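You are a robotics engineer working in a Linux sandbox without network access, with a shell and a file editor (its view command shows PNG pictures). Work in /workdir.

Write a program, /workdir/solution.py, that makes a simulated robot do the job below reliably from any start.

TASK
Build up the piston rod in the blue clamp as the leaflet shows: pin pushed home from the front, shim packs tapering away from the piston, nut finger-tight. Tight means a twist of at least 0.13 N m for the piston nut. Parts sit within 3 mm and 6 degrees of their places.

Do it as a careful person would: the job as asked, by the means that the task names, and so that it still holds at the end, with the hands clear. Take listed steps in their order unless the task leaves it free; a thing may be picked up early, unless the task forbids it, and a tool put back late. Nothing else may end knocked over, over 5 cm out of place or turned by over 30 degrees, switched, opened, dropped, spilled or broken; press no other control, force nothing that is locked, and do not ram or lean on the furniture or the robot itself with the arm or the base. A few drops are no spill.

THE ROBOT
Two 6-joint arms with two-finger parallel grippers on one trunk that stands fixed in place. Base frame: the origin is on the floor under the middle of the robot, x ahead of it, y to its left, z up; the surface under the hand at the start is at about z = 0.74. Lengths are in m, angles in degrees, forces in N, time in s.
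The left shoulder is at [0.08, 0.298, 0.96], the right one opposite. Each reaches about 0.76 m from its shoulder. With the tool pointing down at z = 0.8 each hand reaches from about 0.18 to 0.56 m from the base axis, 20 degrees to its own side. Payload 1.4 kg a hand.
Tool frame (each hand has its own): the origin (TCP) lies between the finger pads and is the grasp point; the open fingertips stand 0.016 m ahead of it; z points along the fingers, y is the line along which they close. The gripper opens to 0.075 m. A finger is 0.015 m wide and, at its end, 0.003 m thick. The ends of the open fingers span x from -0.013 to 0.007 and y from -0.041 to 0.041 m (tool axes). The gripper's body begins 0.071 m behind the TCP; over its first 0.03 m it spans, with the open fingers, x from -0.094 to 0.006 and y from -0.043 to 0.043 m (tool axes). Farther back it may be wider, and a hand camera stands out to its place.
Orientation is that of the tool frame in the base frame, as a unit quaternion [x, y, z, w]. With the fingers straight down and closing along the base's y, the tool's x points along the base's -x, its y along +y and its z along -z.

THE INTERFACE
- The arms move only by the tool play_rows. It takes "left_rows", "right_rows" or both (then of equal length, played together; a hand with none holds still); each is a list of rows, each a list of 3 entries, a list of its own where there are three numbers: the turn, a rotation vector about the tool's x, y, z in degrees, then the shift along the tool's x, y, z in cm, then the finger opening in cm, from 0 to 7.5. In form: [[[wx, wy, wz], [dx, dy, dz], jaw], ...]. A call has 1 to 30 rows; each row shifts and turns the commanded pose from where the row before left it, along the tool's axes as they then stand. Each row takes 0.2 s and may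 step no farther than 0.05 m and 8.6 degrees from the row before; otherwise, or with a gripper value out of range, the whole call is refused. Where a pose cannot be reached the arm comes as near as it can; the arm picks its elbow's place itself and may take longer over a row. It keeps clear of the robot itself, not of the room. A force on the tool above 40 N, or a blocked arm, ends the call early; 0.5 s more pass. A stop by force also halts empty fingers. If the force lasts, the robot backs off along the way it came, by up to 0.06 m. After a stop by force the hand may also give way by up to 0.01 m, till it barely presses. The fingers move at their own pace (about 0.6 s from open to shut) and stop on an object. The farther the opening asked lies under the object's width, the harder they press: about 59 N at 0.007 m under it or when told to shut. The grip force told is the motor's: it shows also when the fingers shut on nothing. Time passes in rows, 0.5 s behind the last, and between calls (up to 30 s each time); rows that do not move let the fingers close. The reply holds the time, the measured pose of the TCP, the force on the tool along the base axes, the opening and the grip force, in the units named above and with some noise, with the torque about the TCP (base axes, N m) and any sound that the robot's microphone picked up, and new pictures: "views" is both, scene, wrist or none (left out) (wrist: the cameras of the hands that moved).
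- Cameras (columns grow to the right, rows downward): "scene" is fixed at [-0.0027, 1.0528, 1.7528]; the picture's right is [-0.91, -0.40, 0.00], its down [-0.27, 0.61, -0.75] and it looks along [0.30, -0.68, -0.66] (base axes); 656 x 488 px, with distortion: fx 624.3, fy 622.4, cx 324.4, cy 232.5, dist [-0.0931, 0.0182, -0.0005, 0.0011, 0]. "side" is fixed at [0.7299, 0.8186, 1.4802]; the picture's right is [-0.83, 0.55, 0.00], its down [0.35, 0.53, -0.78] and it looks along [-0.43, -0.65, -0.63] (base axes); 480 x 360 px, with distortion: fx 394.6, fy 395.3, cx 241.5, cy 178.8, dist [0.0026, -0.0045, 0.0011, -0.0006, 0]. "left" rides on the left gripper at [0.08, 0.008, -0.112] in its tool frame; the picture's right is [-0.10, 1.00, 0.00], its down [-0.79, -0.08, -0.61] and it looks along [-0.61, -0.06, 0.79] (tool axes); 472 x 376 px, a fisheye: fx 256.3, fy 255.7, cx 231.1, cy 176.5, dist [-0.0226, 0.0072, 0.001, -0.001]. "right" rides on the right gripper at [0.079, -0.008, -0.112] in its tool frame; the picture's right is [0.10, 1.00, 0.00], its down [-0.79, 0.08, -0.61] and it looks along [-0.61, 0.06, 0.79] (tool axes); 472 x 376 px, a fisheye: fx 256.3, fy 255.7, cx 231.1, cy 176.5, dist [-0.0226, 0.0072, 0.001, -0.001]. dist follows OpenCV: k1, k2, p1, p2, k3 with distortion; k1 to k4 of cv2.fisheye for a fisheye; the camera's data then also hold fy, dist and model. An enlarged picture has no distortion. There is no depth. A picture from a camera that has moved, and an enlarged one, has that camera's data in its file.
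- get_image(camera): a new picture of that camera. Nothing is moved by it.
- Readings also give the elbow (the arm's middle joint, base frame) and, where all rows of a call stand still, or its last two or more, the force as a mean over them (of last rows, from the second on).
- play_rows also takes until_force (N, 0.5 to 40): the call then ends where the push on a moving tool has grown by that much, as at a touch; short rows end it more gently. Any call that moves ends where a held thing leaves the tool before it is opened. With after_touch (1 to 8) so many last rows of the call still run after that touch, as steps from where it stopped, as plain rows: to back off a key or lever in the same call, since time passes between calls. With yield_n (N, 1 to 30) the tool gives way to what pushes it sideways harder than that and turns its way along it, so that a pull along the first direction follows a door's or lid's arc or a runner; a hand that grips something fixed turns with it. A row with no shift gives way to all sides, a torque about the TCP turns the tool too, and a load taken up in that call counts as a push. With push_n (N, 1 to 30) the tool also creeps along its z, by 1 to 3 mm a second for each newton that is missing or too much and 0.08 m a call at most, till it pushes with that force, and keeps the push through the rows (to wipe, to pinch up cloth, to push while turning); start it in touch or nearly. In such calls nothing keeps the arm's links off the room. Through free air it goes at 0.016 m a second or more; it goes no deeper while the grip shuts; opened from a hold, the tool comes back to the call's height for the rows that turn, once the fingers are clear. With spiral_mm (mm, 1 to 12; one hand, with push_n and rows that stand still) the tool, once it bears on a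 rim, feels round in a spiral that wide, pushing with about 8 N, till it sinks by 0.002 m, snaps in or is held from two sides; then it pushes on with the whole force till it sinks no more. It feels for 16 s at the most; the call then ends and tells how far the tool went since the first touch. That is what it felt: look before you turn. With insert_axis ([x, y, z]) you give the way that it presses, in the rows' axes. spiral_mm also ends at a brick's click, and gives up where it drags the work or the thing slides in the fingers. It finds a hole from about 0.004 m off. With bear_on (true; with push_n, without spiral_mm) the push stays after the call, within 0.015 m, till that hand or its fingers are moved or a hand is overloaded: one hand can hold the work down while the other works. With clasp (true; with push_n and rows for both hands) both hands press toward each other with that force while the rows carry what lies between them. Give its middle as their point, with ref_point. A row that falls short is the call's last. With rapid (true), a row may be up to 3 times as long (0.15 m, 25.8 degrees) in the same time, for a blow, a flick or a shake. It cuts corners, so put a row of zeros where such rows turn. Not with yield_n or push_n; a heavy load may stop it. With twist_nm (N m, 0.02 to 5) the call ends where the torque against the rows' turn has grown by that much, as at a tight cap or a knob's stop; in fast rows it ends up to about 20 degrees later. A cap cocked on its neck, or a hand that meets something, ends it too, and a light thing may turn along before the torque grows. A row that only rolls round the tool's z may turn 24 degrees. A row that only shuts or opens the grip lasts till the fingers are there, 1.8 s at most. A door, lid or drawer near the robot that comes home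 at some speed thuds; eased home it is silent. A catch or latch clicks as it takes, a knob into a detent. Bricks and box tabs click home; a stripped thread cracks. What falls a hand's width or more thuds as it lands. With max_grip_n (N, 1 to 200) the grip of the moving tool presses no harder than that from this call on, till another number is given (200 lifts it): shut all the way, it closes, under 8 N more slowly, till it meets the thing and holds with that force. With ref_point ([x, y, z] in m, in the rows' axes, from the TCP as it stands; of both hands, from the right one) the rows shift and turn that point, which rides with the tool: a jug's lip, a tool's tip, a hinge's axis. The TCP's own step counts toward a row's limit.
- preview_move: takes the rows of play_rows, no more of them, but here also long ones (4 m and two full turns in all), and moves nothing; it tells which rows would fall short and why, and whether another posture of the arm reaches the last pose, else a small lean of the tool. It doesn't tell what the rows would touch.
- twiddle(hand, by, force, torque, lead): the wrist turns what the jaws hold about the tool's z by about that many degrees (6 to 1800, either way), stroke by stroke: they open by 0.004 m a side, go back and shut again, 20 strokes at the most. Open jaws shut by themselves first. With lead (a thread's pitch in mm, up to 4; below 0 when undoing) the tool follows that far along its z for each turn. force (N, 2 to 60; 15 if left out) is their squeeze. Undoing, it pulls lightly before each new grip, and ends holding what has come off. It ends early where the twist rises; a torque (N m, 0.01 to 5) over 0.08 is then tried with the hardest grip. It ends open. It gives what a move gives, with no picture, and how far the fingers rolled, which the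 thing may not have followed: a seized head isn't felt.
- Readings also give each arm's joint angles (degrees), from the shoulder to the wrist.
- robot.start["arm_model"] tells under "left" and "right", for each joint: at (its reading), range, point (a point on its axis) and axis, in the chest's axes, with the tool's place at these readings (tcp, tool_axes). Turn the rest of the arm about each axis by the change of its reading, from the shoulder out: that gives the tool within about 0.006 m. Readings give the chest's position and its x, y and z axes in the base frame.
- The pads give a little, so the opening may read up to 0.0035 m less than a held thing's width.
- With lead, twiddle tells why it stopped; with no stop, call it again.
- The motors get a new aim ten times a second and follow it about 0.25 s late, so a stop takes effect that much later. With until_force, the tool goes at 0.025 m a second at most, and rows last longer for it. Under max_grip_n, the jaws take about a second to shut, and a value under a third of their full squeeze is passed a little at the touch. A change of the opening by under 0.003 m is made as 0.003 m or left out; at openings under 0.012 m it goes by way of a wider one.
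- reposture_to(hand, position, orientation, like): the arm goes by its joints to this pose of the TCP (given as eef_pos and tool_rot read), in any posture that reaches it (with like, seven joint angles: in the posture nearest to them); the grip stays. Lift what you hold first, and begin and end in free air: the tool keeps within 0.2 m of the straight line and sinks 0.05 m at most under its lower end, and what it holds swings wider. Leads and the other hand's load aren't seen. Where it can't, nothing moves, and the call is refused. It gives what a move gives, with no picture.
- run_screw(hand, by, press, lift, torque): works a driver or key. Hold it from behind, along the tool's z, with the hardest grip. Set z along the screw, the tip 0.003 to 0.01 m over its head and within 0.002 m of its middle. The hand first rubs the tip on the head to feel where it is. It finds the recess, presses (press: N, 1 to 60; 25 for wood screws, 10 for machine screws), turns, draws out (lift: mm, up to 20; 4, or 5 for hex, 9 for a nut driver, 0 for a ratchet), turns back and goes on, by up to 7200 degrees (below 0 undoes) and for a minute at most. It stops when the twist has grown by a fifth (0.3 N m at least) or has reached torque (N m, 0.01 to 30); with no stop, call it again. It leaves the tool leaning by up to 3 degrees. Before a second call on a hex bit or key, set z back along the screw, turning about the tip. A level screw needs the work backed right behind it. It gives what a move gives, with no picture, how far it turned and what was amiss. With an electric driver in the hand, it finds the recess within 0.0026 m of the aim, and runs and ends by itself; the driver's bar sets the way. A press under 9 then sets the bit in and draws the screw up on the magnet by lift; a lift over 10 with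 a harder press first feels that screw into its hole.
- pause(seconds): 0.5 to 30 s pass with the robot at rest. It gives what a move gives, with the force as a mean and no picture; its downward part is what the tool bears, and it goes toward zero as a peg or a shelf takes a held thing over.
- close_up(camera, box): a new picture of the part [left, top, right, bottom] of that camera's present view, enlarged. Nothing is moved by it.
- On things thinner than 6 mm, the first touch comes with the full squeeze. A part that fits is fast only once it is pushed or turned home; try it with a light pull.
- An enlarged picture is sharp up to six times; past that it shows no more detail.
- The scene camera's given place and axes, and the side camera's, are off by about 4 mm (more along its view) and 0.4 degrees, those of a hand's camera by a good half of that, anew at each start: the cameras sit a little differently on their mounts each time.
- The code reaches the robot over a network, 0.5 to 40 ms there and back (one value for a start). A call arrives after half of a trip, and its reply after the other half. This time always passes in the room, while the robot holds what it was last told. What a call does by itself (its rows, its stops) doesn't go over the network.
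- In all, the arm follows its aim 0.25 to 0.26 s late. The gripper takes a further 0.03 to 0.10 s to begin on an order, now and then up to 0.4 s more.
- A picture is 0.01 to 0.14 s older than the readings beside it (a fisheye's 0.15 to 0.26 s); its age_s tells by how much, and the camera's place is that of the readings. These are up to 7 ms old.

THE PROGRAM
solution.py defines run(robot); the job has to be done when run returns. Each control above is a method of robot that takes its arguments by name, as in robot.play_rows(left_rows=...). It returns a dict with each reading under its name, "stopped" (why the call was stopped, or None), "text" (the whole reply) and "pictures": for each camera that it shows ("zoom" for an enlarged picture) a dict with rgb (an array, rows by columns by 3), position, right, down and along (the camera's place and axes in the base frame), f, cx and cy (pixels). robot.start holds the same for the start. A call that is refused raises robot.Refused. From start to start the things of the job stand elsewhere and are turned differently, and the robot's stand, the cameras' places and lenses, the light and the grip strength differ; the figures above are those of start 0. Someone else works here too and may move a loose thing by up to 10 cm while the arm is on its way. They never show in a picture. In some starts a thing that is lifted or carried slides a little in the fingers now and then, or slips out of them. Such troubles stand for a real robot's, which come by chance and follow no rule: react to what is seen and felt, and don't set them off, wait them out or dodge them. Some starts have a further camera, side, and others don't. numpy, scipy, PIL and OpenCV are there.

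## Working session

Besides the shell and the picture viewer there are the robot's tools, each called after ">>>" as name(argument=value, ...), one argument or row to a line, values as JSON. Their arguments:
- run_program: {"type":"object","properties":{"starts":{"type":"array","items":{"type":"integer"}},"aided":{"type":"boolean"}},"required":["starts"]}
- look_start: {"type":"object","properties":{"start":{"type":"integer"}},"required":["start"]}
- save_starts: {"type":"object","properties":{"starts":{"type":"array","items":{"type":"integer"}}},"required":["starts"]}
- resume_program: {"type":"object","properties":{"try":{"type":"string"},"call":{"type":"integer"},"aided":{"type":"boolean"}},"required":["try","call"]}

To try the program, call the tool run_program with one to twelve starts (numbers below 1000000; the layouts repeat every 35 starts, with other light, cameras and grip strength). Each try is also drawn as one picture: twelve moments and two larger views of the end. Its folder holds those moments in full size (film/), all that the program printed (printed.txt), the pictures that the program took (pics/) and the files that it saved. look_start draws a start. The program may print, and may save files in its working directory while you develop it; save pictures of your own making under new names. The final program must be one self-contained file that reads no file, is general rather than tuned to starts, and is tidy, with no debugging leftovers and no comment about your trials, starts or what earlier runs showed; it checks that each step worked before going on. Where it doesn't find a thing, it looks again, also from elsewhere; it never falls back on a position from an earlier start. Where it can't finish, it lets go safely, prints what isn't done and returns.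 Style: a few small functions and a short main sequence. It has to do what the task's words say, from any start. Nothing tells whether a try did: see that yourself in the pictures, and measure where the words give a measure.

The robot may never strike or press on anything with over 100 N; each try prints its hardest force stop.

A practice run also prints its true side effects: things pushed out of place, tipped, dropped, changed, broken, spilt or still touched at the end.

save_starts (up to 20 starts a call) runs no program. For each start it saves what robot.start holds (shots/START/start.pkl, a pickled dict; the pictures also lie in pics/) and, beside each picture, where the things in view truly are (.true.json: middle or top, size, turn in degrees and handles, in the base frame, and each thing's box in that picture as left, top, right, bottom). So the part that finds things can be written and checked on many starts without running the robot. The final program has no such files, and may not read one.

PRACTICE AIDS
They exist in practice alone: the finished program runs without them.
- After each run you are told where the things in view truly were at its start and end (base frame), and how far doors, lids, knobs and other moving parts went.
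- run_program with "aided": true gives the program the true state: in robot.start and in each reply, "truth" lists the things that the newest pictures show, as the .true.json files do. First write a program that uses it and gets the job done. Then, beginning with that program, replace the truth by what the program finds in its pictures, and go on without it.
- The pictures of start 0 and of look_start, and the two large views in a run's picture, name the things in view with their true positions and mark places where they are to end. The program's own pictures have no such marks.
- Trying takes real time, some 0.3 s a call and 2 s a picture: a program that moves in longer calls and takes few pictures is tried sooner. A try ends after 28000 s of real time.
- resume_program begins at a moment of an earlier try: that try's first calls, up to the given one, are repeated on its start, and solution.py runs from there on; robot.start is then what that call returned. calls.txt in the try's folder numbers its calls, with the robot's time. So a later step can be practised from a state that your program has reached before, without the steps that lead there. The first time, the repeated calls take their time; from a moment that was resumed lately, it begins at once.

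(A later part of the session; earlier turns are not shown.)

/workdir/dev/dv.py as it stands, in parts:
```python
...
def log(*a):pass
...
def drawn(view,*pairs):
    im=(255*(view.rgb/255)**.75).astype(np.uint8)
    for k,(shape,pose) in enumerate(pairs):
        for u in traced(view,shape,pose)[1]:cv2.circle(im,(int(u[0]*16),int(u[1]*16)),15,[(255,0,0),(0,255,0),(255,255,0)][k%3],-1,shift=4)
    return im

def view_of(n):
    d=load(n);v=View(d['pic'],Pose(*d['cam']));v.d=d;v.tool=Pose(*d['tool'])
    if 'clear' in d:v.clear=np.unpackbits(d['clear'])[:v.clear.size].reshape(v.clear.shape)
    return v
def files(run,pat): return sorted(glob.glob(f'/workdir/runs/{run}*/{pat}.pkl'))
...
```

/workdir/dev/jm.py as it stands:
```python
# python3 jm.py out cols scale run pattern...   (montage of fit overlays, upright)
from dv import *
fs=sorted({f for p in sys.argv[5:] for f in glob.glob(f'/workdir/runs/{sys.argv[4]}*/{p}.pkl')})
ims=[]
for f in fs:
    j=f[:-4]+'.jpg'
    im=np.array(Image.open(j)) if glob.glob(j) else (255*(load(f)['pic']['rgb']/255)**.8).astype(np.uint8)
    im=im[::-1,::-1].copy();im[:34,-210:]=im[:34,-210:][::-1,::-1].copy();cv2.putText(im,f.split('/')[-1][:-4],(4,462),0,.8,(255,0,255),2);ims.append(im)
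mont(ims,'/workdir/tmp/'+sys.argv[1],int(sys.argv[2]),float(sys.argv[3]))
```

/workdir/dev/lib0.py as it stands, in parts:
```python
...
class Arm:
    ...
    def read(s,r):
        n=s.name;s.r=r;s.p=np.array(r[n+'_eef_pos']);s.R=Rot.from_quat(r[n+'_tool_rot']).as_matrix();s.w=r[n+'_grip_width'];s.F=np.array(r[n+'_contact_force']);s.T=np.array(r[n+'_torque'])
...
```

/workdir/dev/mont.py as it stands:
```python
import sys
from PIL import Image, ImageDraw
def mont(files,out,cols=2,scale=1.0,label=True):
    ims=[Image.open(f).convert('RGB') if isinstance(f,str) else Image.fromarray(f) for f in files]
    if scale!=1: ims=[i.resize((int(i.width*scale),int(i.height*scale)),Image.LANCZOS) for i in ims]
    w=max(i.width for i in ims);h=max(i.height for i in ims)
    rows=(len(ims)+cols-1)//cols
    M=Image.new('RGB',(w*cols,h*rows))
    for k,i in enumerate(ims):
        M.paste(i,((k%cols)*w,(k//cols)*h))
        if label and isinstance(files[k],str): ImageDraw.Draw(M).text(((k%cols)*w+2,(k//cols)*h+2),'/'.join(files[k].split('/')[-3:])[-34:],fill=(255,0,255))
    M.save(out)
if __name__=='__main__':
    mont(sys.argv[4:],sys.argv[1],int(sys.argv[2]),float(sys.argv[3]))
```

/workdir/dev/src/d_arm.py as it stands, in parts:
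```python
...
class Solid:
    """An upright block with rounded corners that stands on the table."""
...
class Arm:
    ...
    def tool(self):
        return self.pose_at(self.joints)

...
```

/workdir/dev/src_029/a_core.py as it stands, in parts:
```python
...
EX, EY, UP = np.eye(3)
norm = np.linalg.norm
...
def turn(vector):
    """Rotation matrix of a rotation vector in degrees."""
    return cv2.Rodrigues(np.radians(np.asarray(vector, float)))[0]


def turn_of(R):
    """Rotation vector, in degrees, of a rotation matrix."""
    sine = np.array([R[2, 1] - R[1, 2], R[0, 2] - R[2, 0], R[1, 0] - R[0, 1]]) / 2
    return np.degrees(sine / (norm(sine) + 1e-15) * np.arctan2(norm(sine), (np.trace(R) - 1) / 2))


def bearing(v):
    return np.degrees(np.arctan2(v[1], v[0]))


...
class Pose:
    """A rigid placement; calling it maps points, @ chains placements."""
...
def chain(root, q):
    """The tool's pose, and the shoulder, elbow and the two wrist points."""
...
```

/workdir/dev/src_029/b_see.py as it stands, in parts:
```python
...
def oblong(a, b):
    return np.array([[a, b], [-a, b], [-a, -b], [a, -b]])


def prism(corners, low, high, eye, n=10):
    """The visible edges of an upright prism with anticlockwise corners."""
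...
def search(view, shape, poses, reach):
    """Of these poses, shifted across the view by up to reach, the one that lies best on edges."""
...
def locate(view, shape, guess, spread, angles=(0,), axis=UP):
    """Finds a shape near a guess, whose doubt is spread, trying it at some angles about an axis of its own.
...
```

>>> run_program(
  starts=[4,6,7,9,10,15,20,22],
)

```text
start 4: the program ran to its end; ended at 589 s after 519 calls; force stops 2, the hardest at 43 N; side effects: none; picture: runs/032_start4/film.png
truly, at the start (base frame, m): eyed piston rod middle [0.438, 0.285, 0.852], turned -64.0 degrees; clamp pin middle [0.482, 0.196, 0.772], turned -64.0 degrees; bump washer middle [0.471, -0.26, 0.763], turned -94.0 degrees; bump rubber middle [0.284, -0.02, 0.755], turned -143.0 degrees; end cover middle [0.39, -0.164, 0.746], turned -178.0 degrees; seal head middle [0.257, 0.079, 0.751], turned -104.0 degrees; rod seal middle [0.318, -0.075, 0.744], turned -173.0 degrees; seal keeper middle [0.322, -0.322, 0.763], turned -94.0 degrees; top-out spring middle [0.266, 0.159, 0.755], turned -9.0 degrees; spring collar middle [0.247, 0.277, 0.744], turned 176.0 degrees; stop plate middle [0.389, -0.399, 0.764], turned -94.0 degrees; small shim pack middle [0.466, -0.332, 0.763], turned -94.0 degrees; large shim pack middle [0.317, -0.394, 0.763], turned -94.0 degrees; banded piston middle [0.331, 0.157, 0.747], turned -99.0 degrees; large shim pack middle [0.394, -0.327, 0.763], turned -94.0 degrees; medium shim pack middle [0.327, -0.251, 0.763], turned -94.0 degrees
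truly, at the end (base frame, m): eyed piston rod middle [0.43, -0.02, 0.876], turned -90.0 degrees; clamp pin middle [0.419, -0.02, 0.788], turned -90.0 degrees; bump washer middle [0.471, -0.26, 0.763], turned -94.0 degrees; bump rubber middle [0.284, -0.02, 0.755], turned -143.0 degrees; end cover middle [0.39, -0.164, 0.746], turned -178.0 degrees; seal head middle [0.257, 0.079, 0.751], turned -104.0 degrees; rod seal middle [0.318, -0.075, 0.744], turned -173.0 degrees; seal keeper middle [0.322, -0.322, 0.763], turned -94.0 degrees; top-out spring middle [0.266, 0.159, 0.755], turned -9.0 degrees; spring collar middle [0.247, 0.277, 0.744], turned 176.0 degrees; stop plate middle [0.389, -0.399, 0.764], turned -94.0 degrees; small shim pack middle [0.466, -0.332, 0.763], turned -94.0 degrees; large shim pack middle [0.317, -0.394, 0.763], turned -94.0 degrees; banded piston middle [0.331, 0.157, 0.747], turned -99.0 degrees; large shim pack middle [0.394, -0.327, 0.763], turned -94.0 degrees; medium shim pack middle [0.327, -0.251, 0.763], turned -94.0 degrees
solution.py:584: RuntimeWarning: divide by zero encountered in scalar divide
  if (self.shift(axis * more + aside * max(0, 1 - 0.0012 / norm(aside)), pace=more / 1.9) if more

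start 6: the program ran to its end; ended at 571 s after 498 calls; force stops 0; side effects: none; picture: runs/032_start6/film.png
truly, at the start (base frame, m): eyed piston rod middle [0.487, 0.321, 0.852], turned -127.0 degrees; clamp pin middle [0.428, 0.24, 0.772], turned -127.0 degrees; bump washer middle [0.47, -0.171, 0.763], turned -92.0 degrees; bump rubber middle [0.319, 0.445, 0.755], turned -44.0 degrees; end cover middle [0.496, -0.017, 0.746], turned -77.0 degrees; seal head middle [0.304, 0.133, 0.751], turned 176.0 degrees; rod seal middle [0.214, -0.105, 0.744], turned -73.0 degrees; seal keeper middle [0.323, -0.238, 0.763], turned -92.0 degrees; top-out spring middle [0.263, 0.055, 0.755], turned -77.0 degrees; spring collar middle [0.197, 0.297, 0.744], turned 52.0 degrees; stop plate middle [0.393, -0.313, 0.764], turned -92.0 degrees; small shim pack middle [0.467, -0.243, 0.763], turned -92.0 degrees; large shim pack middle [0.321, -0.31, 0.763], turned -92.0 degrees; banded piston middle [0.303, 0.209, 0.747], turned -120.0 degrees; large shim pack middle [0.395, -0.241, 0.763], turned -92.0 degrees; medium shim pack middle [0.326, -0.166, 0.763], turned -92.0 degrees
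truly, at the end (base frame, m): eyed piston rod middle [0.38, 0.03, 0.876], turned -90.0 degrees; clamp pin middle [0.369, 0.03, 0.788], turned -90.0 degrees; bump washer middle [0.47, -0.171, 0.763], turned -92.0 degrees; bump rubber middle [0.319, 0.445, 0.755], turned -44.0 degrees; end cover middle [0.496, -0.017, 0.746], turned -77.0 degrees; seal head middle [0.304, 0.133, 0.751], turned 176.0 degrees; rod seal middle [0.214, -0.105, 0.744], turned -73.0 degrees; seal keeper middle [0.323, -0.238, 0.763], turned -92.0 degrees; top-out spring middle [0.263, 0.055, 0.755], turned -77.0 degrees; spring collar middle [0.197, 0.297, 0.744], turned 52.0 degrees; stop plate middle [0.393, -0.313, 0.764], turned -92.0 degrees; small shim pack middle [0.467, -0.243, 0.763], turned -92.0 degrees; large shim pack middle [0.321, -0.31, 0.763], turned -92.0 degrees; banded piston middle [0.303, 0.209, 0.747], turned -120.0 degrees; large shim pack middle [0.395, -0.241, 0.763], turned -92.0 degrees; medium shim pack middle [0.326, -0.166, 0.763], turned -92.0 degrees
solution.py:584: RuntimeWarning: divide by zero encountered in scalar divide
  if (self.shift(axis * more + aside * max(0, 1 - 0.0012 / norm(aside)), pace=more / 1.9) if more

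start 7: the program ran to its end; ended at 485 s after 469 calls; force stops 0; side effects: none; picture: runs/032_start7/film.png
truly, at the start (base frame, m): eyed piston rod middle [0.55, 0.376, 0.852], turned -95.0 degrees; clamp pin middle [0.541, 0.277, 0.772], turned -95.0 degrees; bump washer middle [0.553, -0.17, 0.763], turned -127.0 degrees; bump rubber middle [0.283, 0.446, 0.755], turned 71.0 degrees; end cover middle [0.243, -0.013, 0.746], turned -179.0 degrees; seal head middle [0.443, 0.211, 0.751], turned -19.0 degrees; rod seal middle [0.273, 0.517, 0.744], turned 5.0 degrees; seal keeper middle [0.394, -0.141, 0.763], turned -127.0 degrees; top-out spring middle [0.341, 0.255, 0.755], turned 92.0 degrees; spring collar middle [0.275, 0.379, 0.744], turned 14.0 degrees; stop plate middle [0.408, -0.242, 0.764], turned -127.0 degrees; small shim pack middle [0.509, -0.228, 0.763], turned -127.0 degrees; large shim pack middle [0.351, -0.198, 0.763], turned -127.0 degrees; banded piston middle [0.31, 0.326, 0.747], turned 3.0 degrees; large shim pack middle [0.452, -0.184, 0.763], turned -127.0 degrees; medium shim pack middle [0.438, -0.083, 0.763], turned -127.0 degrees
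truly, at the end (base frame, m): eyed piston rod middle [0.43, 0.08, 0.876], turned -90.0 degrees; clamp pin middle [0.419, 0.079, 0.788], turned -90.0 degrees; bump washer middle [0.553, -0.17, 0.763], turned -127.0 degrees; bump rubber middle [0.283, 0.446, 0.755], turned 71.0 degrees; end cover middle [0.243, -0.013, 0.746], turned -179.0 degrees; seal head middle [0.443, 0.211, 0.751], turned -19.0 degrees; rod seal middle [0.273, 0.517, 0.744], turned 5.0 degrees; seal keeper middle [0.394, -0.141, 0.763], turned -127.0 degrees; top-out spring middle [0.341, 0.255, 0.755], turned 92.0 degrees; spring collar middle [0.275, 0.379, 0.744], turned 14.0 degrees; stop plate middle [0.408, -0.242, 0.764], turned -127.0 degrees; small shim pack middle [0.509, -0.228, 0.763], turned -127.0 degrees; large shim pack middle [0.351, -0.198, 0.763], turned -127.0 degrees; banded piston middle [0.31, 0.326, 0.747], turned 3.0 degrees; large shim pack middle [0.452, -0.184, 0.763], turned -127.0 degrees; medium shim pack middle [0.438, -0.083, 0.763], turned -127.0 degrees
solution.py:584: RuntimeWarning: divide by zero encountered in scalar divide
  if (self.shift(axis * more + aside * max(0, 1 - 0.0012 / norm(aside)), pace=more / 1.9) if more

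start 9: the program ran to its end; ended at 744 s after 644 calls; force stops 0; side effects: none; picture: runs/032_start9/film.png
truly, at the start (base frame, m): eyed piston rod middle [0.447, 0.324, 0.852], turned -100.0 degrees; clamp pin middle [0.43, 0.225, 0.772], turned -100.0 degrees; bump washer middle [0.545, -0.182, 0.763], turned -97.0 degrees; bump rubber middle [0.276, 0.237, 0.755], turned 73.0 degrees; end cover middle [0.56, 0.025, 0.746], turned -115.0 degrees; seal head middle [0.482, 0.474, 0.751], turned -50.0 degrees; rod seal middle [0.324, 0.362, 0.744], turned -47.0 degrees; seal keeper middle [0.393, -0.236, 0.763], turned -97.0 degrees; top-out spring middle [0.361, 0.017, 0.755], turned 89.0 degrees; spring collar middle [0.226, 0.093, 0.744], turned 54.0 degrees; stop plate middle [0.456, -0.316, 0.764], turned -97.0 degrees; small shim pack middle [0.536, -0.254, 0.763], turned -97.0 degrees; large shim pack middle [0.384, -0.307, 0.763], turned -97.0 degrees; banded piston middle [0.297, 0.146, 0.747], turned 106.0 degrees; large shim pack middle [0.464, -0.245, 0.763], turned -97.0 degrees; medium shim pack middle [0.402, -0.165, 0.763], turned -97.0 degrees
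truly, at the end (base frame, m): eyed piston rod middle [0.43, 0.03, 0.876], turned -90.0 degrees; clamp pin middle [0.428, 0.214, 0.772], turned -98.0 degrees; bump washer middle [0.545, -0.182, 0.763], turned -97.0 degrees; bump rubber middle [0.276, 0.237, 0.755], turned 73.0 degrees; end cover middle [0.56, 0.025, 0.746], turned -115.0 degrees; seal head middle [0.482, 0.474, 0.751], turned -50.0 degrees; rod seal middle [0.324, 0.362, 0.744], turned -47.0 degrees; seal keeper middle [0.393, -0.236, 0.763], turned -97.0 degrees; top-out spring middle [0.361, 0.017, 0.755], turned 89.0 degrees; spring collar middle [0.226, 0.093, 0.744], turned 54.0 degrees; stop plate middle [0.456, -0.316, 0.764], turned -97.0 degrees; small shim pack middle [0.536, -0.254, 0.763], turned -97.0 degrees; large shim pack middle [0.384, -0.307, 0.763], turned -97.0 degrees; banded piston middle [0.297, 0.146, 0.747], turned 106.0 degrees; large shim pack middle [0.464, -0.245, 0.763], turned -97.0 degrees; medium shim pack middle [0.402, -0.165, 0.763], turned -97.0 degrees
solution.py:584: RuntimeWarning: divide by zero encountered in scalar divide
  if (self.shift(axis * more + aside * max(0, 1 - 0.0012 / norm(aside)), pace=more / 1.9) if more
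Not done: pin: the grip missed it | still loose: pin, bump washer, bump rubber, end cover, seal head, rod seal, seal keeper, spring, spring collar, stop plate, small blue shims, large blue shims, piston, large silver shims, medium silver shims, small silver shims, nut washer, nut

start 10: the program ran to its end; ended at 593 s after 545 calls; force stops 1, the hardest at 43 N; side effects: none; picture: runs/032_start10/film.png
truly, at the start (base frame, m): eyed piston rod middle [0.592, 0.362, 0.852], turned -91.0 degrees; clamp pin middle [0.592, 0.262, 0.772], turned -91.0 degrees; bump washer middle [0.608, -0.209, 0.763], turned -103.0 degrees; bump rubber middle [0.405, 0.122, 0.755], turned 20.0 degrees; end cover middle [0.484, 0.156, 0.746], turned -135.0 degrees; seal head middle [0.401, 0.266, 0.751], turned 79.0 degrees; rod seal middle [0.484, 0.036, 0.744], turned 167.0 degrees; seal keeper middle [0.452, -0.248, 0.763], turned -103.0 degrees; top-out spring middle [0.579, 0.161, 0.755], turned -64.0 degrees; spring collar middle [0.432, 0.414, 0.744], turned -173.0 degrees; stop plate middle [0.507, -0.334, 0.764], turned -103.0 degrees; small shim pack middle [0.593, -0.28, 0.763], turned -103.0 degrees; large shim pack middle [0.436, -0.319, 0.763], turned -103.0 degrees; banded piston middle [0.477, 0.255, 0.747], turned -117.0 degrees; large shim pack middle [0.522, -0.264, 0.763], turned -103.0 degrees; medium shim pack middle [0.468, -0.178, 0.763], turned -103.0 degrees
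truly, at the end (base frame, m): eyed piston rod middle [0.58, 0.03, 0.876], turned -90.0 degrees; clamp pin middle [0.569, 0.03, 0.788], turned -90.0 degrees; bump washer middle [0.608, -0.209, 0.763], turned -103.0 degrees; bump rubber middle [0.405, 0.122, 0.755], turned 20.0 degrees; end cover middle [0.484, 0.156, 0.746], turned -135.0 degrees; seal head middle [0.401, 0.266, 0.751], turned 79.0 degrees; rod seal middle [0.484, 0.036, 0.744], turned 167.0 degrees; seal keeper middle [0.452, -0.248, 0.763], turned -103.0 degrees; top-out spring middle [0.579, 0.161, 0.755], turned -64.0 degrees; spring collar middle [0.432, 0.414, 0.744], turned -173.0 degrees; stop plate middle [0.507, -0.334, 0.764], turned -103.0 degrees; small shim pack middle [0.593, -0.28, 0.763], turned -103.0 degrees; large shim pack middle [0.436, -0.319, 0.763], turned -103.0 degrees; banded piston middle [0.477, 0.255, 0.747], turned -117.0 degrees; large shim pack middle [0.522, -0.264, 0.763], turned -103.0 degrees; medium shim pack middle [0.468, -0.178, 0.763], turned -103.0 degrees
solution.py:584: RuntimeWarning: divide by zero encountered in scalar divide
  if (self.shift(axis * more + aside * max(0, 1 - 0.0012 / norm(aside)), pace=more / 1.9) if more

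start 15: the program ran to its end; ended at 734 s after 618 calls; force stops 0; side effects: none; picture: runs/032_start15/film.png
truly, at the start (base frame, m): eyed piston rod middle [0.43, 0.397, 0.852], turned -94.0 degrees; clamp pin middle [0.424, 0.297, 0.772], turned -94.0 degrees; bump washer middle [0.341, -0.118, 0.763], turned -52.0 degrees; bump rubber middle [0.258, 0.114, 0.755], turned -40.0 degrees; end cover middle [0.488, 0.049, 0.746], turned 73.0 degrees; seal head middle [0.267, 0.533, 0.751], turned -37.0 degrees; rod seal middle [0.279, 0.05, 0.744], turned -90.0 degrees; seal keeper middle [0.272, -0.263, 0.763], turned -52.0 degrees; top-out spring middle [0.377, 0.21, 0.755], turned -75.0 degrees; spring collar middle [0.535, 0.251, 0.744], turned -155.0 degrees; stop plate middle [0.373, -0.276, 0.764], turned -52.0 degrees; small shim pack middle [0.385, -0.175, 0.763], turned -52.0 degrees; large shim pack middle [0.316, -0.32, 0.763], turned -52.0 degrees; banded piston middle [0.216, 0.306, 0.747], turned -99.0 degrees; large shim pack middle [0.328, -0.219, 0.763], turned -52.0 degrees; medium shim pack middle [0.227, -0.206, 0.763], turned -52.0 degrees
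truly, at the end (base frame, m): eyed piston rod middle [0.38, 0.08, 0.876], turned -90.0 degrees; clamp pin middle [0.423, 0.297, 0.772], turned -94.0 degrees; bump washer middle [0.341, -0.118, 0.763], turned -52.0 degrees; bump rubber middle [0.258, 0.114, 0.755], turned -40.0 degrees; end cover middle [0.488, 0.049, 0.746], turned 73.0 degrees; seal head middle [0.267, 0.533, 0.751], turned -37.0 degrees; rod seal middle [0.279, 0.05, 0.744], turned -90.0 degrees; seal keeper middle [0.272, -0.263, 0.763], turned -52.0 degrees; top-out spring middle [0.377, 0.21, 0.755], turned -75.0 degrees; spring collar middle [0.535, 0.251, 0.744], turned -155.0 degrees; stop plate middle [0.373, -0.276, 0.764], turned -52.0 degrees; small shim pack middle [0.385, -0.175, 0.763], turned -52.0 degrees; large shim pack middle [0.316, -0.32, 0.763], turned -52.0 degrees; banded piston middle [0.216, 0.306, 0.747], turned -99.0 degrees; large shim pack middle [0.328, -0.219, 0.763], turned -52.0 degrees; medium shim pack middle [0.227, -0.206, 0.763], turned -52.0 degrees
solution.py:584: RuntimeWarning: divide by zero encountered in scalar divide
  if (self.shift(axis * more + aside * max(0, 1 - 0.0012 / norm(aside)), pace=more / 1.9) if more
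Not done: pin: it lies out of reach | still loose: pin, bump washer, bump rubber, end cover, seal head, rod seal, seal keeper, spring, spring collar, stop plate, small blue shims, large blue shims, piston, large silver shims, medium silver shims, small silver shims, nut washer, nut

start 20: the program ran to its end; ended at 806 s after 673 calls; force stops 3, the hardest at 47 N; side effects: none; picture: runs/032_start20/film.png
truly, at the start (base frame, m): eyed piston rod middle [0.496, 0.377, 0.852], turned -86.0 degrees; clamp pin middle [0.504, 0.277, 0.772], turned -86.0 degrees; bump washer middle [0.472, -0.152, 0.763], turned -111.0 degrees; bump rubber middle [0.211, 0.304, 0.755], turned -61.0 degrees; end cover middle [0.258, 0.029, 0.746], turned -124.0 degrees; seal head middle [0.313, 0.406, 0.751], turned -157.0 degrees; rod seal middle [0.196, -0.036, 0.744], turned -142.0 degrees; seal keeper middle [0.312, -0.167, 0.763], turned -111.0 degrees; top-out spring middle [0.438, 0.471, 0.755], turned 80.0 degrees; spring collar middle [0.23, 0.398, 0.744], turned 53.0 degrees; stop plate middle [0.353, -0.26, 0.764], turned -111.0 degrees; small shim pack middle [0.446, -0.219, 0.763], turned -111.0 degrees; large shim pack middle [0.286, -0.234, 0.763], turned -111.0 degrees; banded piston middle [0.36, 0.246, 0.747], turned 127.0 degrees; large shim pack middle [0.379, -0.193, 0.763], turned -111.0 degrees; medium shim pack middle [0.337, -0.1, 0.763], turned -111.0 degrees
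truly, at the end (base frame, m): eyed piston rod middle [0.38, 0.08, 0.876], turned -90.0 degrees; clamp pin middle [0.505, 0.278, 0.772], turned -86.0 degrees; bump washer middle [0.472, -0.152, 0.763], turned -111.0 degrees; bump rubber middle [0.211, 0.304, 0.755], turned -61.0 degrees; end cover middle [0.258, 0.029, 0.746], turned -124.0 degrees; seal head middle [0.313, 0.406, 0.751], turned -157.0 degrees; rod seal middle [0.196, -0.036, 0.744], turned -142.0 degrees; seal keeper middle [0.312, -0.167, 0.763], turned -111.0 degrees; top-out spring middle [0.438, 0.471, 0.755], turned 80.0 degrees; spring collar middle [0.23, 0.398, 0.744], turned 53.0 degrees; stop plate middle [0.353, -0.26, 0.764], turned -111.0 degrees; small shim pack middle [0.446, -0.219, 0.763], turned -111.0 degrees; large shim pack middle [0.286, -0.234, 0.763], turned -111.0 degrees; banded piston middle [0.36, 0.246, 0.747], turned 127.0 degrees; large shim pack middle [0.379, -0.193, 0.763], turned -111.0 degrees; medium shim pack middle [0.337, -0.1, 0.763], turned -111.0 degrees
solution.py:584: RuntimeWarning: divide by zero encountered in scalar divide
  if (self.shift(axis * more + aside * max(0, 1 - 0.0012 / norm(aside)), pace=more / 1.9) if more
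Not done: pin: no clear way for the left arm | still loose: pin, bump washer, bump rubber, end cover, seal head, rod seal, seal keeper, spring, spring collar, stop plate, small blue shims, large blue shims, piston, large silver shims, medium silver shims, small silver shims, nut washer, nut

start 22: the program ran to its end; ended at 577 s after 509 calls; force stops 3, the hardest at 44 N; side effects: none; picture: runs/032_start22/film.png
truly, at the start (base frame, m): eyed piston rod middle [0.401, 0.19, 0.852], turned -96.0 degrees; clamp pin middle [0.392, 0.091, 0.772], turned -96.0 degrees; bump washer middle [0.448, -0.314, 0.763], turned -113.0 degrees; bump rubber middle [0.331, -0.094, 0.755], turned 95.0 degrees; end cover middle [0.272, -0.169, 0.746], turned 91.0 degrees; seal head middle [0.264, -0.08, 0.751], turned -147.0 degrees; rod seal middle [0.263, 0.366, 0.744], turned -69.0 degrees; seal keeper middle [0.288, -0.324, 0.763], turned -113.0 degrees; top-out spring middle [0.358, -0.147, 0.755], turned -123.0 degrees; spring collar middle [0.276, 0.245, 0.744], turned -138.0 degrees; stop plate middle [0.326, -0.419, 0.764], turned -113.0 degrees; small shim pack middle [0.42, -0.38, 0.763], turned -113.0 degrees; large shim pack middle [0.26, -0.39, 0.763], turned -113.0 degrees; banded piston middle [0.293, 0.137, 0.747], turned 175.0 degrees; large shim pack middle [0.354, -0.352, 0.763], turned -113.0 degrees; medium shim pack middle [0.316, -0.258, 0.763], turned -113.0 degrees
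truly, at the end (base frame, m): eyed piston rod middle [0.43, -0.07, 0.876], turned -90.0 degrees; clamp pin middle [0.419, -0.07, 0.788], turned -90.0 degrees; bump washer middle [0.448, -0.314, 0.763], turned -113.0 degrees; bump rubber middle [0.331, -0.094, 0.755], turned 95.0 degrees; end cover middle [0.272, -0.169, 0.746], turned 91.0 degrees; seal head middle [0.264, -0.08, 0.751], turned -147.0 degrees; rod seal middle [0.263, 0.366, 0.744], turned -69.0 degrees; seal keeper middle [0.288, -0.324, 0.763], turned -113.0 degrees; top-out spring middle [0.358, -0.147, 0.755], turned -123.0 degrees; spring collar middle [0.276, 0.245, 0.744], turned -138.0 degrees; stop plate middle [0.326, -0.419, 0.764], turned -113.0 degrees; small shim pack middle [0.42, -0.38, 0.763], turned -113.0 degrees; large shim pack middle [0.26, -0.39, 0.763], turned -113.0 degrees; banded piston middle [0.293, 0.137, 0.747], turned 175.0 degrees; large shim pack middle [0.354, -0.352, 0.763], turned -113.0 degrees; medium shim pack middle [0.316, -0.258, 0.763], turned -113.0 degrees
solution.py:584: RuntimeWarning: divide by zero encountered in scalar divide
  if (self.shift(axis * more + aside * max(0, 1 - 0.0012 / norm(aside)), pace=more / 1.9) if more
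```

```bash
cd /workdir
cd runs; grep -h TRIAL 032_start*/log.txt | awk '{k=$2" "$3" "$4; c[k]++; t[k]+=$NF} END{for(k in c)print k,c[k],t[k]/c[k]}' | sort; grep -h "TRIAL.*FAIL" 032_start*/log.txt | cut -c1-130; grep -h "STOP" 032_start*/log.txt | cut -c1-260 | sed -E 's/!#[0-9]+//' | head -14
```

```text
A FAIL 2 3 22
A ok 0 16 6.8125
A ok 1 13 14.5385
B FAIL 2 4 23.5
B ok 0 10 7.2
B ok 1 13 14.5385
B ok 2 5 23
C FAIL 2 10 19.4
C ok 0 4 7.25
C ok 1 16 11.6875
C ok 2 2 20
D FAIL 0 1 28
D ok 0 15 15.8
TRIAL C FAIL 2 left 9.4 off [ 0.3 -1.5] yaw -0.9 hov [ 0.4 -0.9  1.4] end [ 5.7 -3.9  0.8] t 21
TRIAL A FAIL 2 left 9.9 off [ 1.  -0.7] yaw -1.0 hov [0.3 0.3 2. ] end [13.1 -4.6  1.2] t 22
TRIAL B FAIL 2 left 10.6 off [ 0.5 -1. ] yaw -0.4 hov [0.5 0.8 1.8] end [12.2 -4.1  2.2] t 25
TRIAL C FAIL 2 left 10.4 off [ 0.7 -0.6] yaw -0.7 hov [0.3 0.7 1.7] end [13.9 -6.2  2.2] t 20
TRIAL C FAIL 2 left 9.4 off [-0.6  0.4] yaw -0.9 hov [-0.7  0.2  1.2] end [ 9.3 -2.7  1. ] t 22
TRIAL D FAIL 0 left 8.8 off [-0.4  0.1] yaw -1.1 hov [ 0.5 -0.2  2.4] end [ 21.3 -15.1   2.8] t 28
TRIAL C FAIL 2 left 7.8 off [ 0.2 -0.4] yaw 2.2 hov [ 0.1 -0.   2.3] end [12.3 -8.6 -0.2] t 18
TRIAL B FAIL 2 left 7.8 off [0.9 0.1] yaw 0.1 hov [-0.   0.4  1.8] end [10.4  9.9 -0.6] t 22
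TRIAL C FAIL 2 left 8.2 off [0.3 1.1] yaw 0.5 hov [0.5 0.1 2.1] end [11.   8.5 -0. ] t 19
TRIAL C FAIL 2 left 10.2 off [ 0.8 -0.4] yaw -0.6 hov [0.4 0.9 2.3] end [11.4  4.9  1.9] t 17
TRIAL C FAIL 2 left 10.0 off [ 0.5 -1.3] yaw -1.1 hov [0.5 0.6 2.3] end [12.2  5.2  1.9] t 19
TRIAL A FAIL 2 left 9.4 off [0.8 0.3] yaw 0.5 hov [-0.1  1.   0.8] end [15.6 12.4  1.2] t 22
TRIAL A FAIL 2 left 9.4 off [1.1 0.3] yaw -0.1 hov [0.1 0.9 1.5] end [15.3 12.8  1.2] t 22
TRIAL C FAIL 2 left 10.0 off [ 1.2 -0.3] yaw -0.7 hov [0.1 0.2 2.2] end [12.1 -7.2  1.8] t 19
TRIAL C FAIL 2 left 9.5 off [ 0.4 -0.1] yaw 0.3 hov [ 0.3 -0.4  1.8] end [13.1 -5.4  1.5] t 20
TRIAL B FAIL 2 left 10.3 off [ 1.  -0.7] yaw -0.3 hov [ 0.3 -0.2  1.8] end [13.3 -7.7  2.4] t 23
TRIAL C FAIL 2 left 10.4 off [ 0.9 -0.6] yaw 0.6 hov [-0.6  0.2  2. ] end [12.1 -5.8  2.5] t 19
TRIAL B FAIL 2 left 10.6 off [-0.2 -1.8] yaw -0.6 hov [0.2 0.4 2. ] end [10.4 -8.8  2.6] t 24
   play_rows {'push_n': 6, 'spiral_mm': 4, 'insert_axis': [0.8464249119036316, -0.060544323094994135, 0.5290550571064406]} STOP stopped in row 3 (left hand): it sank and bears again, or is held from two sides; the commanded pose is now the measured one ['
   play_rows {} STOP stopped in row 3 (left hand): the force on the tool passed its limit at 43 N (the readings are from after the stop); the commanded pose is now the measured one []
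   play_rows {'push_n': 6, 'spiral_mm': 4, 'insert_axis': [0.845927896389215, -0.05180539250861438, 0.5307750892963478]} STOP None ['the left tool went since the first touch: [-0.0002, 0.0007, -0.0008]']
   play_rows {'push_n': 6, 'spiral_mm': 4, 'insert_axis': [0.9697842791075245, -0.024233360059343734, 0.24275748444926099]} STOP stopped in row 3 (left hand): it sank and bears again, or is held from two sides; the commanded pose is now the measured one [
   play_rows {'push_n': 6, 'spiral_mm': 4, 'insert_axis': [0.9692032370524398, -0.02466259054124409, 0.24502416598137278]} STOP None ['left hand out of reach, approached as far as the arm can: row 3 (row 3: joint 4 at its end (1 is at the shoulder); short
   play_rows {} STOP None ['left hand out of reach, approached as far as the arm can: row 2 (row 2: joint 4 at its end (1 is at the shoulder); short by 0.006 m and 0.0 degrees)']
   play_rows {} STOP None ['left hand out of reach, approached as far as the arm can: row 2 (row 2: joint 4 at its end (1 is at the shoulder); short by 0.008 m and 0.0 degrees)']
   play_rows {} STOP None ['left hand out of reach, approached as far as the arm can: row 1 (row 1: joint 4 at its end (1 is at the shoulder); short by 0.008 m and 1.0 degrees)']
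   play_rows {} STOP None ['left hand out of reach, approached as far as the arm can: row 2 (row 2: joint 4 at its end (1 is at the shoulder); short by 0.006 m and 1.0 degrees)']
   play_rows {'push_n': 6, 'spiral_mm': 4, 'insert_axis': [0.871815354368937, -0.0029029813618585976, 0.48982605135474144]} STOP None ['the left tool went since the first touch: [0.0025, -0.0012, -0.0014]']
   play_rows {} STOP stopped in row 2 (left hand): the force on the tool passed its limit at 47 N (the readings are from after the stop); the commanded pose is now the measured one []
   play_rows {} STOP stopped in row 2 (left hand): the force on the tool passed its limit at 42 N (the readings are from after the stop); the commanded pose is now the measured one []
   play_rows {'push_n': 6, 'spiral_mm': 4, 'insert_axis': [0.8609132710512156, 0.0029320996913895225, 0.5087432972721072]} STOP stopped in row 3 (left hand): it sank and bears again, or is held from two sides; the commanded pose is now the measured one ['
   play_rows {} STOP stopped in row 1 (left hand): the force on the tool passed its limit at 42 N (the readings are from after the stop); the commanded pose is now the measured one []
```

```bash
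cd /workdir/runs; for s in 4 10 20 22; do echo == $s; grep -E -B1 -A1 "passed its limit" 032_start$s/log.txt | grep -v "^--" | cut -c1-120; done | head -40; n=$(grep -m1 "passed its limit" 032_start4/log.txt | sed -E 's/.*!#([0-9]+).*/\1/'); awk -v m=$n '{n=substr($1,2)+0} n>=m-4 && n<=m+3' 032_start4/verbose.txt | cut -c1-150
```

```text
== 4
TRIAL D ok 0 left -21.5 off [-0.1  0.2] yaw 0.0 hov [0.3 0.1 1.8] end [  9.7  10.2 -27.8] t 22
  !#394 play_rows {} STOP stopped in row 3 (right hand): the force on the tool passed its limit at 43 N (the readings ar
  !#397 play_rows {} STOP stopped in row 3 (right hand): the force on the tool passed its limit at 41 N (the readings ar
  !#412 play_rows {'push_n': 6, 'spiral_mm': 4, 'insert_axis': [0.9023320729515129, -0.07092797027871706, 0.425165912503
== 10
TRIAL D ok 0 left -18.0 off [ 0.3 -0.9] yaw -0.5 hov [-0.8 -0.1  1. ] end [  3.1  -0.5 -26.7] t 11
  !#427 play_rows {} STOP stopped in row 3 (left hand): the force on the tool passed its limit at 43 N (the readings are
  !#438 play_rows {'push_n': 6, 'spiral_mm': 4, 'insert_axis': [0.845927896389215, -0.05180539250861438, 0.5307750892963
== 20
TRIAL D ok 0 left -18.4 off [-0.9 -1.2] yaw 0.2 hov [ 0.9 -0.8  2.5] end [ 14.4 -11.2 -23.8] t 24
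  !#358 play_rows {} STOP stopped in row 2 (left hand): the force on the tool passed its limit at 47 N (the readings are
  !#360 play_rows {} STOP stopped in row 2 (left hand): the force on the tool passed its limit at 42 N (the readings are
  !#373 play_rows {'push_n': 6, 'spiral_mm': 4, 'insert_axis': [0.8609132710512156, 0.0029320996913895225, 0.50874329727
TRIAL D ok 0 left -8.5 off [ 0.2 -0.2] yaw 0.6 hov [ -4.    1.8 -10.4] end [  1.7  -1.  -17. ] t 17
  !#378 play_rows {} STOP stopped in row 1 (left hand): the force on the tool passed its limit at 42 N (the readings are
 narrow [-0.7 -0.1 -3.5][-1.3 -0.5 -2.1] 0.4 wide [ 8.1 -5.  -5.4][-3.  -4.8 -0.5] 0.86
== 22
  !#403 play_rows {} STOP None ['right hand out of reach, approached as far as the arm can: row 1 (row 1: joint 4 at its
  !#405 play_rows {} STOP stopped in row 2 (right hand): the force on the tool passed its limit at 44 N (the readings ar
 narrow [-0.7 -0.  -0.8][0.2 0.3 0.4] 0.3 wide [-4.   1.3 -3.6][-4.5  4.6 -0.7] 0.52
 mark [-1.5  0.1 -0.7][ 0.1 -0.8 -0.4] 0.87
  !#410 play_rows {} STOP stopped in row 4 (right hand): the force on the tool passed its limit at 42 N (the readings ar
 narrow [-0.8  1.3 -2.5][-1.1  2.3 -0.6] 0.33 wide [6.7 1.3 2.4][ 5.6 -5.1  2. ] 0.38
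 mark [ 0.1 -0.6  0.1][-0.1 -0.1 -0.2] 0.8
  !#415 play_rows {} STOP stopped in row 4 (right hand): the force on the tool passed its limit at 40 N (the readings ar
 hover #432 err [ -2.7   2.  -24.2] rot [-0.1  0.5 -0.3] F [ 23.   19.1 -18.4] w 0.0134 59.9
#390 r rod_mark cmd [1.7 1.5 8.2] went [ 0.3 -0.1  0.9] lead [ 4.6  4.7 22. ] F [ 13.1   9.6 -15.3] w 0.0135 56.0 T [ 0.02  0.02 -0.05]
#391 r rod_mark cmd [1.4 1.6 8.1] went [0.  0.  0.2] lead [ 6.   6.3 29.9] F [ 13.2   9.  -14.1] w 0.0135 55.6 T [ 0.08 -0.03  0.07]
#392 r rod_mark cmd [1.4 1.6 8.1] went [ 0.1 -0.2  0.4] lead [ 7.3  8.1 37.7] F [ 14.9  11.7 -17.1] w 0.0135 56.5 T [ 0.1  -0.1   0.08]
#393 r rod_mark cmd [1.3 1.8 8.2] went [0.  0.1 0.5] lead [0. 0. 0.] F [ 17.9  12.2 -20.7] w 0.0135 56.0 T [ 0.2  -0.14  0.04]
#394 r rod_mark cmd [ 3.9  0.1 35. ] went [-0.3 -0.8 -2.5] lead [0. 0. 0.] F [-1.8  0.6  3.3] w 0.0135 55.9 T [-0.33  0.22 -0.05]
#395 r rod_mark cmd [ 4.6 -0.1 32.5] went [ 0.2 -2.6 10.8] lead [ 4.4  2.5 21.7] F [ 11.9   9.4 -14.3] w 0.0135 55.8 T [ 0.22 -0.11  0.06]
#396 r rod_mark cmd [ 4.4  2.5 21.7] went [0.1 0.2 2.1] lead [0. 0. 0.] F [ 17.8  13.3 -22.8] w 0.0135 55.6 T [ 0.3  -0.07  0.  ]
#397 r rod_mark cmd [ 4.3  2.3 19.6] went [ 0.   0.  -4.1] lead [0. 0. 0.] F [ 1.1  0.6 -1.9] w 0.0135 56.1 T [ 0.02 -0.08  0.  ]
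```

```bash
cd /workdir/runs; for s in 4 6 7 9 10 15 20 22; do echo "=== $s"; sed -n '/== pin 0/,$p' 032_start$s/log.txt | grep -vE "mark|survey" | sed -E 's/ rot \[[^]]*\]//; s/real=.*//; s/ F \[[^]]*\]//' | cut -c1-125 | head -19; done
```

```text
=== 4
== pin 0 #451 t=509 
 plan left lean 19 [-18.  35. 105.  26.  13. -41.] [-51.  37.  98.  33.  15. -49.]
 sight [ 0.9  1.3 -3. ][-0.2  0.1  0.5] 0.9 col 1.0
 sight [ 0.1  0.3 -0.7][ 0.  -0.   0.2] 0.8 col 2.9
 grip #468 err [ 1.  -0.9  1.3] w 0.0203 56.1
 in hand [ 0.4 -0.   0.3][ 0.1  0.  -0.1] 0.94
 in hand [ 0.1 -0.  -0.1][ 0.1  0.  -0. ] 0.97
 hover #485 err [-1.3 -0.6  0.4] w 0.0203 56.0
 slid left -1.5 #491 err [18.3 -0.3 -1.5] w 0.0203 56.0
 seat [-32.3  -1.   -0.8][-0.1 -0.5  3.3] 0.81
pin gap 32.3 #499 t=565 
 push right 50 40 [ 51.  20. 149. -38.  -9.  -7.]
 pushed left 2.3 #512 err [-3.6 -2.3  2.4] w 0.0 38.8
 seat [ 1.5 -0.5 -0.3][-0.  -0.4  0.2] 0.7
pin gap -1.5 #518 t=584 
STASH pin #518 t=584 
END #519 t=588 
=== 6
== pin 0 #442 t=506 
 plan left lean 19 [ -4.  24. 125.  15. -10.  32.] [-51.  24. 118.  25.  15. -49.]
 sight [ 1.8 -0.8  1. ][-0.1  0.3  0. ] 0.9 col 1.0
 sight [ 0.3 -1.3 -0.5][ 0.   0.  -0.4] 0.79 col 3.2
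 grip #452 err [-0.2  0.1 -1.2] w 0.0203 57.2
 in hand [ 0.7  0.2 -0. ][ 0.3 -0.1  0.3] 0.94
 in hand [ 0.1 -0.  -0.1][ 0.3 -0.  -0. ] 0.95
 hover #469 err [-1.7  0.3 -0.2] w 0.0203 57.2
 slid left -0.5 #472 err [17.3  0.5  0.1] w 0.0203 56.3
 seat [-29.9   0.8  -2.2][-0.  -1.5 -3.5] 0.69
pin gap 29.9 #479 t=545 
 push left 65 40 [-52.  14. 155. -37.  -0.  19.]
 pushed left 0.8 #491 err [-0.9  0.6 -1.7] w 0.0 40.1
 seat [1.6 0.2 0.2][ 0.  -0.7 -0.3] 0.9
pin gap -1.6 #497 t=566 
STASH pin #497 t=566 
END #498 t=570 
=== 7
== pin 0 #402 t=408 
 plan left lean 22 [ -1.  37. 102.  19.  -2.   4.] [-41.  21. 124.  18.  14. -38.]
 sight [-0.   1.4 -2.6][-0.1  0.1  0.7] 0.94 col 1.3
 sight [-0.3 -1.1 -0.7][-0.  -0.2 -0.2] 0.84 col 3.3
 grip #418 err [-0.8 -0.3 -0.2] w 0.0205 57.4
 in hand [0.4 0.1 0.2][-0.4 -0.1  0.2] 0.96
 in hand [-0. -0. -0.][-0.4  0.  -0. ] 0.95
 hover #435 err [-1.5 -1.5  1. ] w 0.0205 57.9
 slid left 0.6 #439 err [22.1  0.6 -0.3] w 0.0201 58.4
 seat [-27.3  -0.2  -1.2][-0.  -0.4 -3.2] 0.81
pin gap 27.3 #446 t=449 
 push right 0 30 [ 62.  41.  99.  15. -39.  54.]
 pushed left 3.2 #461 err [-3.7 -3.6  1. ] w 0.0 41.2
 seat [-0.2  0.6  0.3][-0.  -0.7 -0.2] 0.92
pin gap 0.2 #468 t=481 
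STASH pin #468 t=481 
END #469 t=485 
=== 9
== pin 0 #449 t=469 
 plan left lean 22 [-12.  23. 127.   8.   1.  -1.] [-47.  29. 109.  26.  16. -45.]
 sight [-0.2 -4.9  2.1][ 0.1 -0.1  0.3] 0.9 col 1.5
 sight [-0.8 -0.7 -0.1][ 0.  -0.1 -0.1] 0.77 col 3.3
 grip #458 err [ 0.9  0.1 -0.3] w 0.0292 51.9
TROUBLE the grip missed it #460 t=482 
== pin 1 #460 t=482 
 plan left lean 22 [-13.  23. 127.   8.   1.  -3.] [-47.  29. 109.  26.  16. -45.]
 sight [ 0.6 -2.4  1.9][-0.1  0.1  0.2] 0.87 col 1.6
 sight [-0.7 -0.7 -0.1][ 0.  -0.2 -0.1] 0.82 col 3.3
 grip #517 err [-0.1  0.7 -1. ] w 0.0292 52.3
TROUBLE the grip missed it #519 t=567 
== pin 2 #519 t=567 
 plan left lean 22 [-13.  23. 127.   8.   1.  -3.] [-47.  29. 109.  26.  16. -45.]
 sight [ 0.6 -2.7  1.4][-0.1 -0.   0.3] 0.89 col 1.4
 sight [-0.3 -0.7 -0.3][ 0.  -0.1 -0. ] 0.8 col 3.3
 grip #577 err [-0.9  0.5 -0.8] w 0.0292 52.0
TROUBLE the grip missed it #579 t=652 
== pin 3 #579 t=652 
=== 10
== pin 0 #477 t=525 
 plan left lean 38 [ -5.  41. 103.  -1.   2.  -3.] [-37.  43.  93.  12.  21. -30.]
 sight [ 1.9 -0.8 -1.8][0.  0.3 0.3] 0.87 col 1.6
 sight [-0.2 -0.1 -1. ][ 0.   0.  -0.3] 0.66 col 3.6
 grip #493 err [ 0.2  0.9 -0.1] w 0.0205 56.5
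 narrow [0.2 0.4 0.3][ 0.2 -0.   1. ] 0.66 wide [0.2 0.4 0.3][-0.1 -0.   0.9] 0.67
 in hand [0.2 0.4 0.3][ 0.2 -0.   1. ] 0.66
 narrow [-0.1  0.   0. ][ 0. -0. -0.] 0.69 wide [-0.1  0.   0.1][ 0. -0. -0.] 0.7
 in hand [-0.1  0.   0. ][ 0. -0. -0.] 0.69
 hover #510 err [-0.7 -0.2  0.7] w 0.0205 56.6
 slid left -0.0 #516 err [49.   0.5 -0. ] w 0.0205 57.7
 seat [-3.   0.4  0.2][-0.  -0.7 -0.4] 0.94
pin gap 3.0 #523 t=567 
 push left 0 40 [-39.  43. 105. -17.  30. -24.]
 pushed left 3.1 #538 err [-3.   1.7  4.7] w 0.0 43.7
 seat [0.3 0.8 0.1][ 0.  -0.6 -0.3] 0.79
pin gap -0.3 #544 t=587 
STASH pin #544 t=587 
END #545 t=592 
=== 15
== pin 0 #449 t=508 
 plan left lean 19 [  2.  19. 132.  11.  -2.   6.] [-47.  15. 131.  21.  14. -45.]
 sight [-2.2  0.7  1.2][-0.   0.2  0.5] 0.87 col 1.2
 sight [-0.8  0.7 -0.4][0.  0.3 0.1] 0.75 col 3.1
 grip #458 err [ 0.2 -0.2 -0.6] w 0.0205 54.7
TROUBLE no clear way for the left arm #461 t=524 
 hover #467 err [-0.2 -0.5  1.2] w 0.0205 55.3
 slid left 0.5 #469 err [ 0.6  0.4 -5.5] w 0.0205 55.0
 seat [-15.1   0.5  -0.4][ 0.  -0.3  2.9] 0.23
pin gap inf #476 t=545 
== pin 1 #476 t=545 
TROUBLE it lies out of reach #524 t=592 
== pin 2 #524 t=592 
TROUBLE it lies out of reach #571 t=663 
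== pin 3 #571 t=663 
TROUBLE it lies out of reach #618 t=734 
END #618 t=734 
=== 20
== pin 0 #407 t=437 
 plan left lean 19 [ -3.  36. 105.  21.   2.  -7.] [-45.  18. 127.  21.  13. -43.]
 sight [-1.   1.3 -0.1][-0.1  0.2  0.2] 0.88 col 1.5
 sight [ 0.5 -0.7 -1. ][ 0.1 -0.2  0.1] 0.85 col 3.0
 grip #417 err [0.  0.4 0.1] w 0.0204 59.6
TROUBLE no clear way for the left arm #421 t=452 
 hover #426 err [-0.5 -0.6  0.7] w 0.0204 60.1
 slid left -0.8 #428 err [ 0.3  0.1 -6.8] w 0.0204 60.2
 seat [-18.8  -0.1   0.4][ 0.   0.1 -6. ] 0.21
pin gap inf #435 t=468 
== pin 1 #435 t=468 
 plan left lean 19 [ -3.  35. 105.  21.   2.  -7.] [-45.  18. 127.  21.  13. -44.]
 sight [-0.5 -0.8 -0.5][-0.1  0.3 -0. ] 0.85 col 1.6
 sight [-0.  -0.4 -0.5][ 0.  -0.1  0.2] 0.82 col 3.1
 grip #495 err [1.2 0.1 0.3] w 0.0204 59.9
TROUBLE no clear way for the left arm #499 t=560 
 hover #505 err [ 0.3 -1.2  2.1] w 0.0204 60.5
 slid left 0.7 #507 err [ 1.1 -0.3 -5.3] w 0.0204 59.2
 seat [-18.6  -1.    0.5][ 0.   0.3 -5.9] 0.15
=== 22
== pin 0 #441 t=494 
 plan left lean 22 [-36.  25. 122.  14.  11. -28.] [-55.  44.  85.  38.  18. -53.]
 sight [ 1.   0.3 -2.7][-0.   0.7  0.7] 0.91 col 1.0
 sight [-0.6 -0.1 -0.4][-0.   0.   0.1] 0.7 col 3.1
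 grip #455 err [-0.6  0.4 -0.7] w 0.0203 60.4
 in hand [0.5 0.1 0.2][-0.  -0.2  0. ] 0.93
 in hand [ 0.1  0.  -0. ][ 0.1 -0.  -0.1] 0.91
 hover #475 err [-1.8 -0.6  1.7] w 0.0203 59.8
 slid left -1.1 #479 err [23.7  1.5  0.7] w 0.0203 60.1
 seat [-23.7  -0.4  -0.3][-0.  -1.2  0.6] 0.85
pin gap 23.7 #487 t=543 
 push right 0 40 [ 54.  21. 145. -26. -42.  39.]
 pushed left 1.8 #502 err [-0.8  3.7  8.6] w 0.0 45.7
 seat [ 1.1 -0.5 -0.4][-0.  -0.3  0.2] 0.72
pin gap -1.1 #508 t=573 
STASH pin #508 t=573 
END #509 t=577 
```

```bash
cd /workdir/dev; cat > t_k.py <<'E'
from dv import *
import re
def jac(root,q):
    P=chain(root,q)[0];J=[]
    for d in np.eye(6)*.01:
        Q=chain(root,q+d)[0];J.append(np.r_[Q.p-P.p,np.radians(turn_of(Q.R@P.R.T))]/np.radians(.01))
    return np.array(J).T
A=[];B=[]
for s in (4,6,7,9,10,15,20,22):
    L=open(f'/workdir/runs/032_start{s}/log.txt').read()
    m=re.search(r'plan (\w+) lean \d+ \[(.*?)\] \[(.*?)\]',L);q=np.array(m[3].split(),float);root=np.array([.06,.3 if m[1]=='left' else -.3,.96])
    J=jac(root,q);rows=[]
    for l in open(f'/workdir/runs/032_start{s}/verbose.txt'):
        if 'rod_mark' in l:
            v=[np.array(x.split(),float) for x in re.findall(r'\[(.*?)\]',l)]
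            rows.append(v)
    for a,b in zip(rows,rows[1:]):
        dl=(b[2]-a[2])/1e3
        if norm(b[2])<1e-6 or norm(a[2])<1e-6 or norm(b[1])>8 or norm(dl)<.002 or norm(dl-(b[0]-b[1])/1e3)>.0005:continue
        tau=-J.T@np.r_[b[3]-a[3],b[4]-a[4]];A.append(J[:3]*tau);B.append(dl)
A=np.vstack(A);B=np.concatenate(B);print(len(B))
c=np.linalg.lstsq(A,B,rcond=None)[0];print(1/c,np.std(B),np.std(B-A@c))
for K in ([80,80,80,10,10,10],[80,80,80,40,10,10],[80,80,80,20,10,10]):
    x=A@(1/np.array(K));print(K,x@B/(x@x),np.std(B-x*(x@B/(x@x))))
    C=J[:3]@np.diag(1/np.array(K))@J[:3].T;print((C*1e3).round(2))
E
python3 t_k.py; python3 jm.py a.jpg 4 0.6 032_start9 '045*_pin*' '051*_pin_sight'
```

```text
3255
[-875.2598  123.6592 -197.9188   41.0094   72.1163  -48.4317] 0.0024350373221468952 0.0019947007531642682
[80, 80, 80, 10, 10, 10] 0.1270364638499954 0.002240254512013453
[[ 5.08 -0.55  4.22]
 [-0.55  4.64  2.49]
 [ 4.22  2.49  6.69]]
[80, 80, 80, 40, 10, 10] 0.2033489138911787 0.0021902927812798853
[[ 3.39 -1.45  2.27]
 [-1.45  4.17  1.45]
 [ 2.27  1.45  4.43]]
[80, 80, 80, 20, 10, 10] 0.17360386339966152 0.0022068684557883214
[[ 3.95 -1.15  2.92]
 [-1.15  4.33  1.8 ]
 [ 2.92  1.8   5.18]]
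```

View /workdir/tmp/a.jpg

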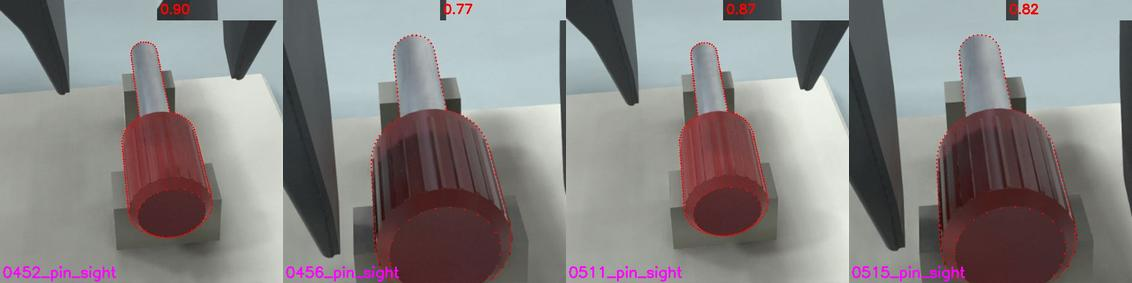

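```bash
cd /workdir/dev; cat > t_v.py <<'E'
from dv import *
ims=[]
for run,pat in (('032_start9','0452*'),('032_start4','*pin_sight'),('032_start10','*pin_sight')):
    v=view_of(files(run,pat)[0]);g=Pose(v.d['point'],turn(UP*bearing(v.tool.R[:,2])))@Pose(EX*-.005)
    P,sh=locate(v,pin_shape,g,[.7,.7,8,.006,.006,.003],(-6,-3,0,3,6))
    box=lambda eye:prism(oblong(.006,.0148)+[-.015,0],-.024,-.006,eye)
    im=drawn(v,(pin_shape,P),(box,P));ims.append(im[::-1,::-1][130:450,90:410])
mont(ims,'/workdir/tmp/a.jpg',3,1.3)
E
python3 t_v.py
```

```text
(no output)
```

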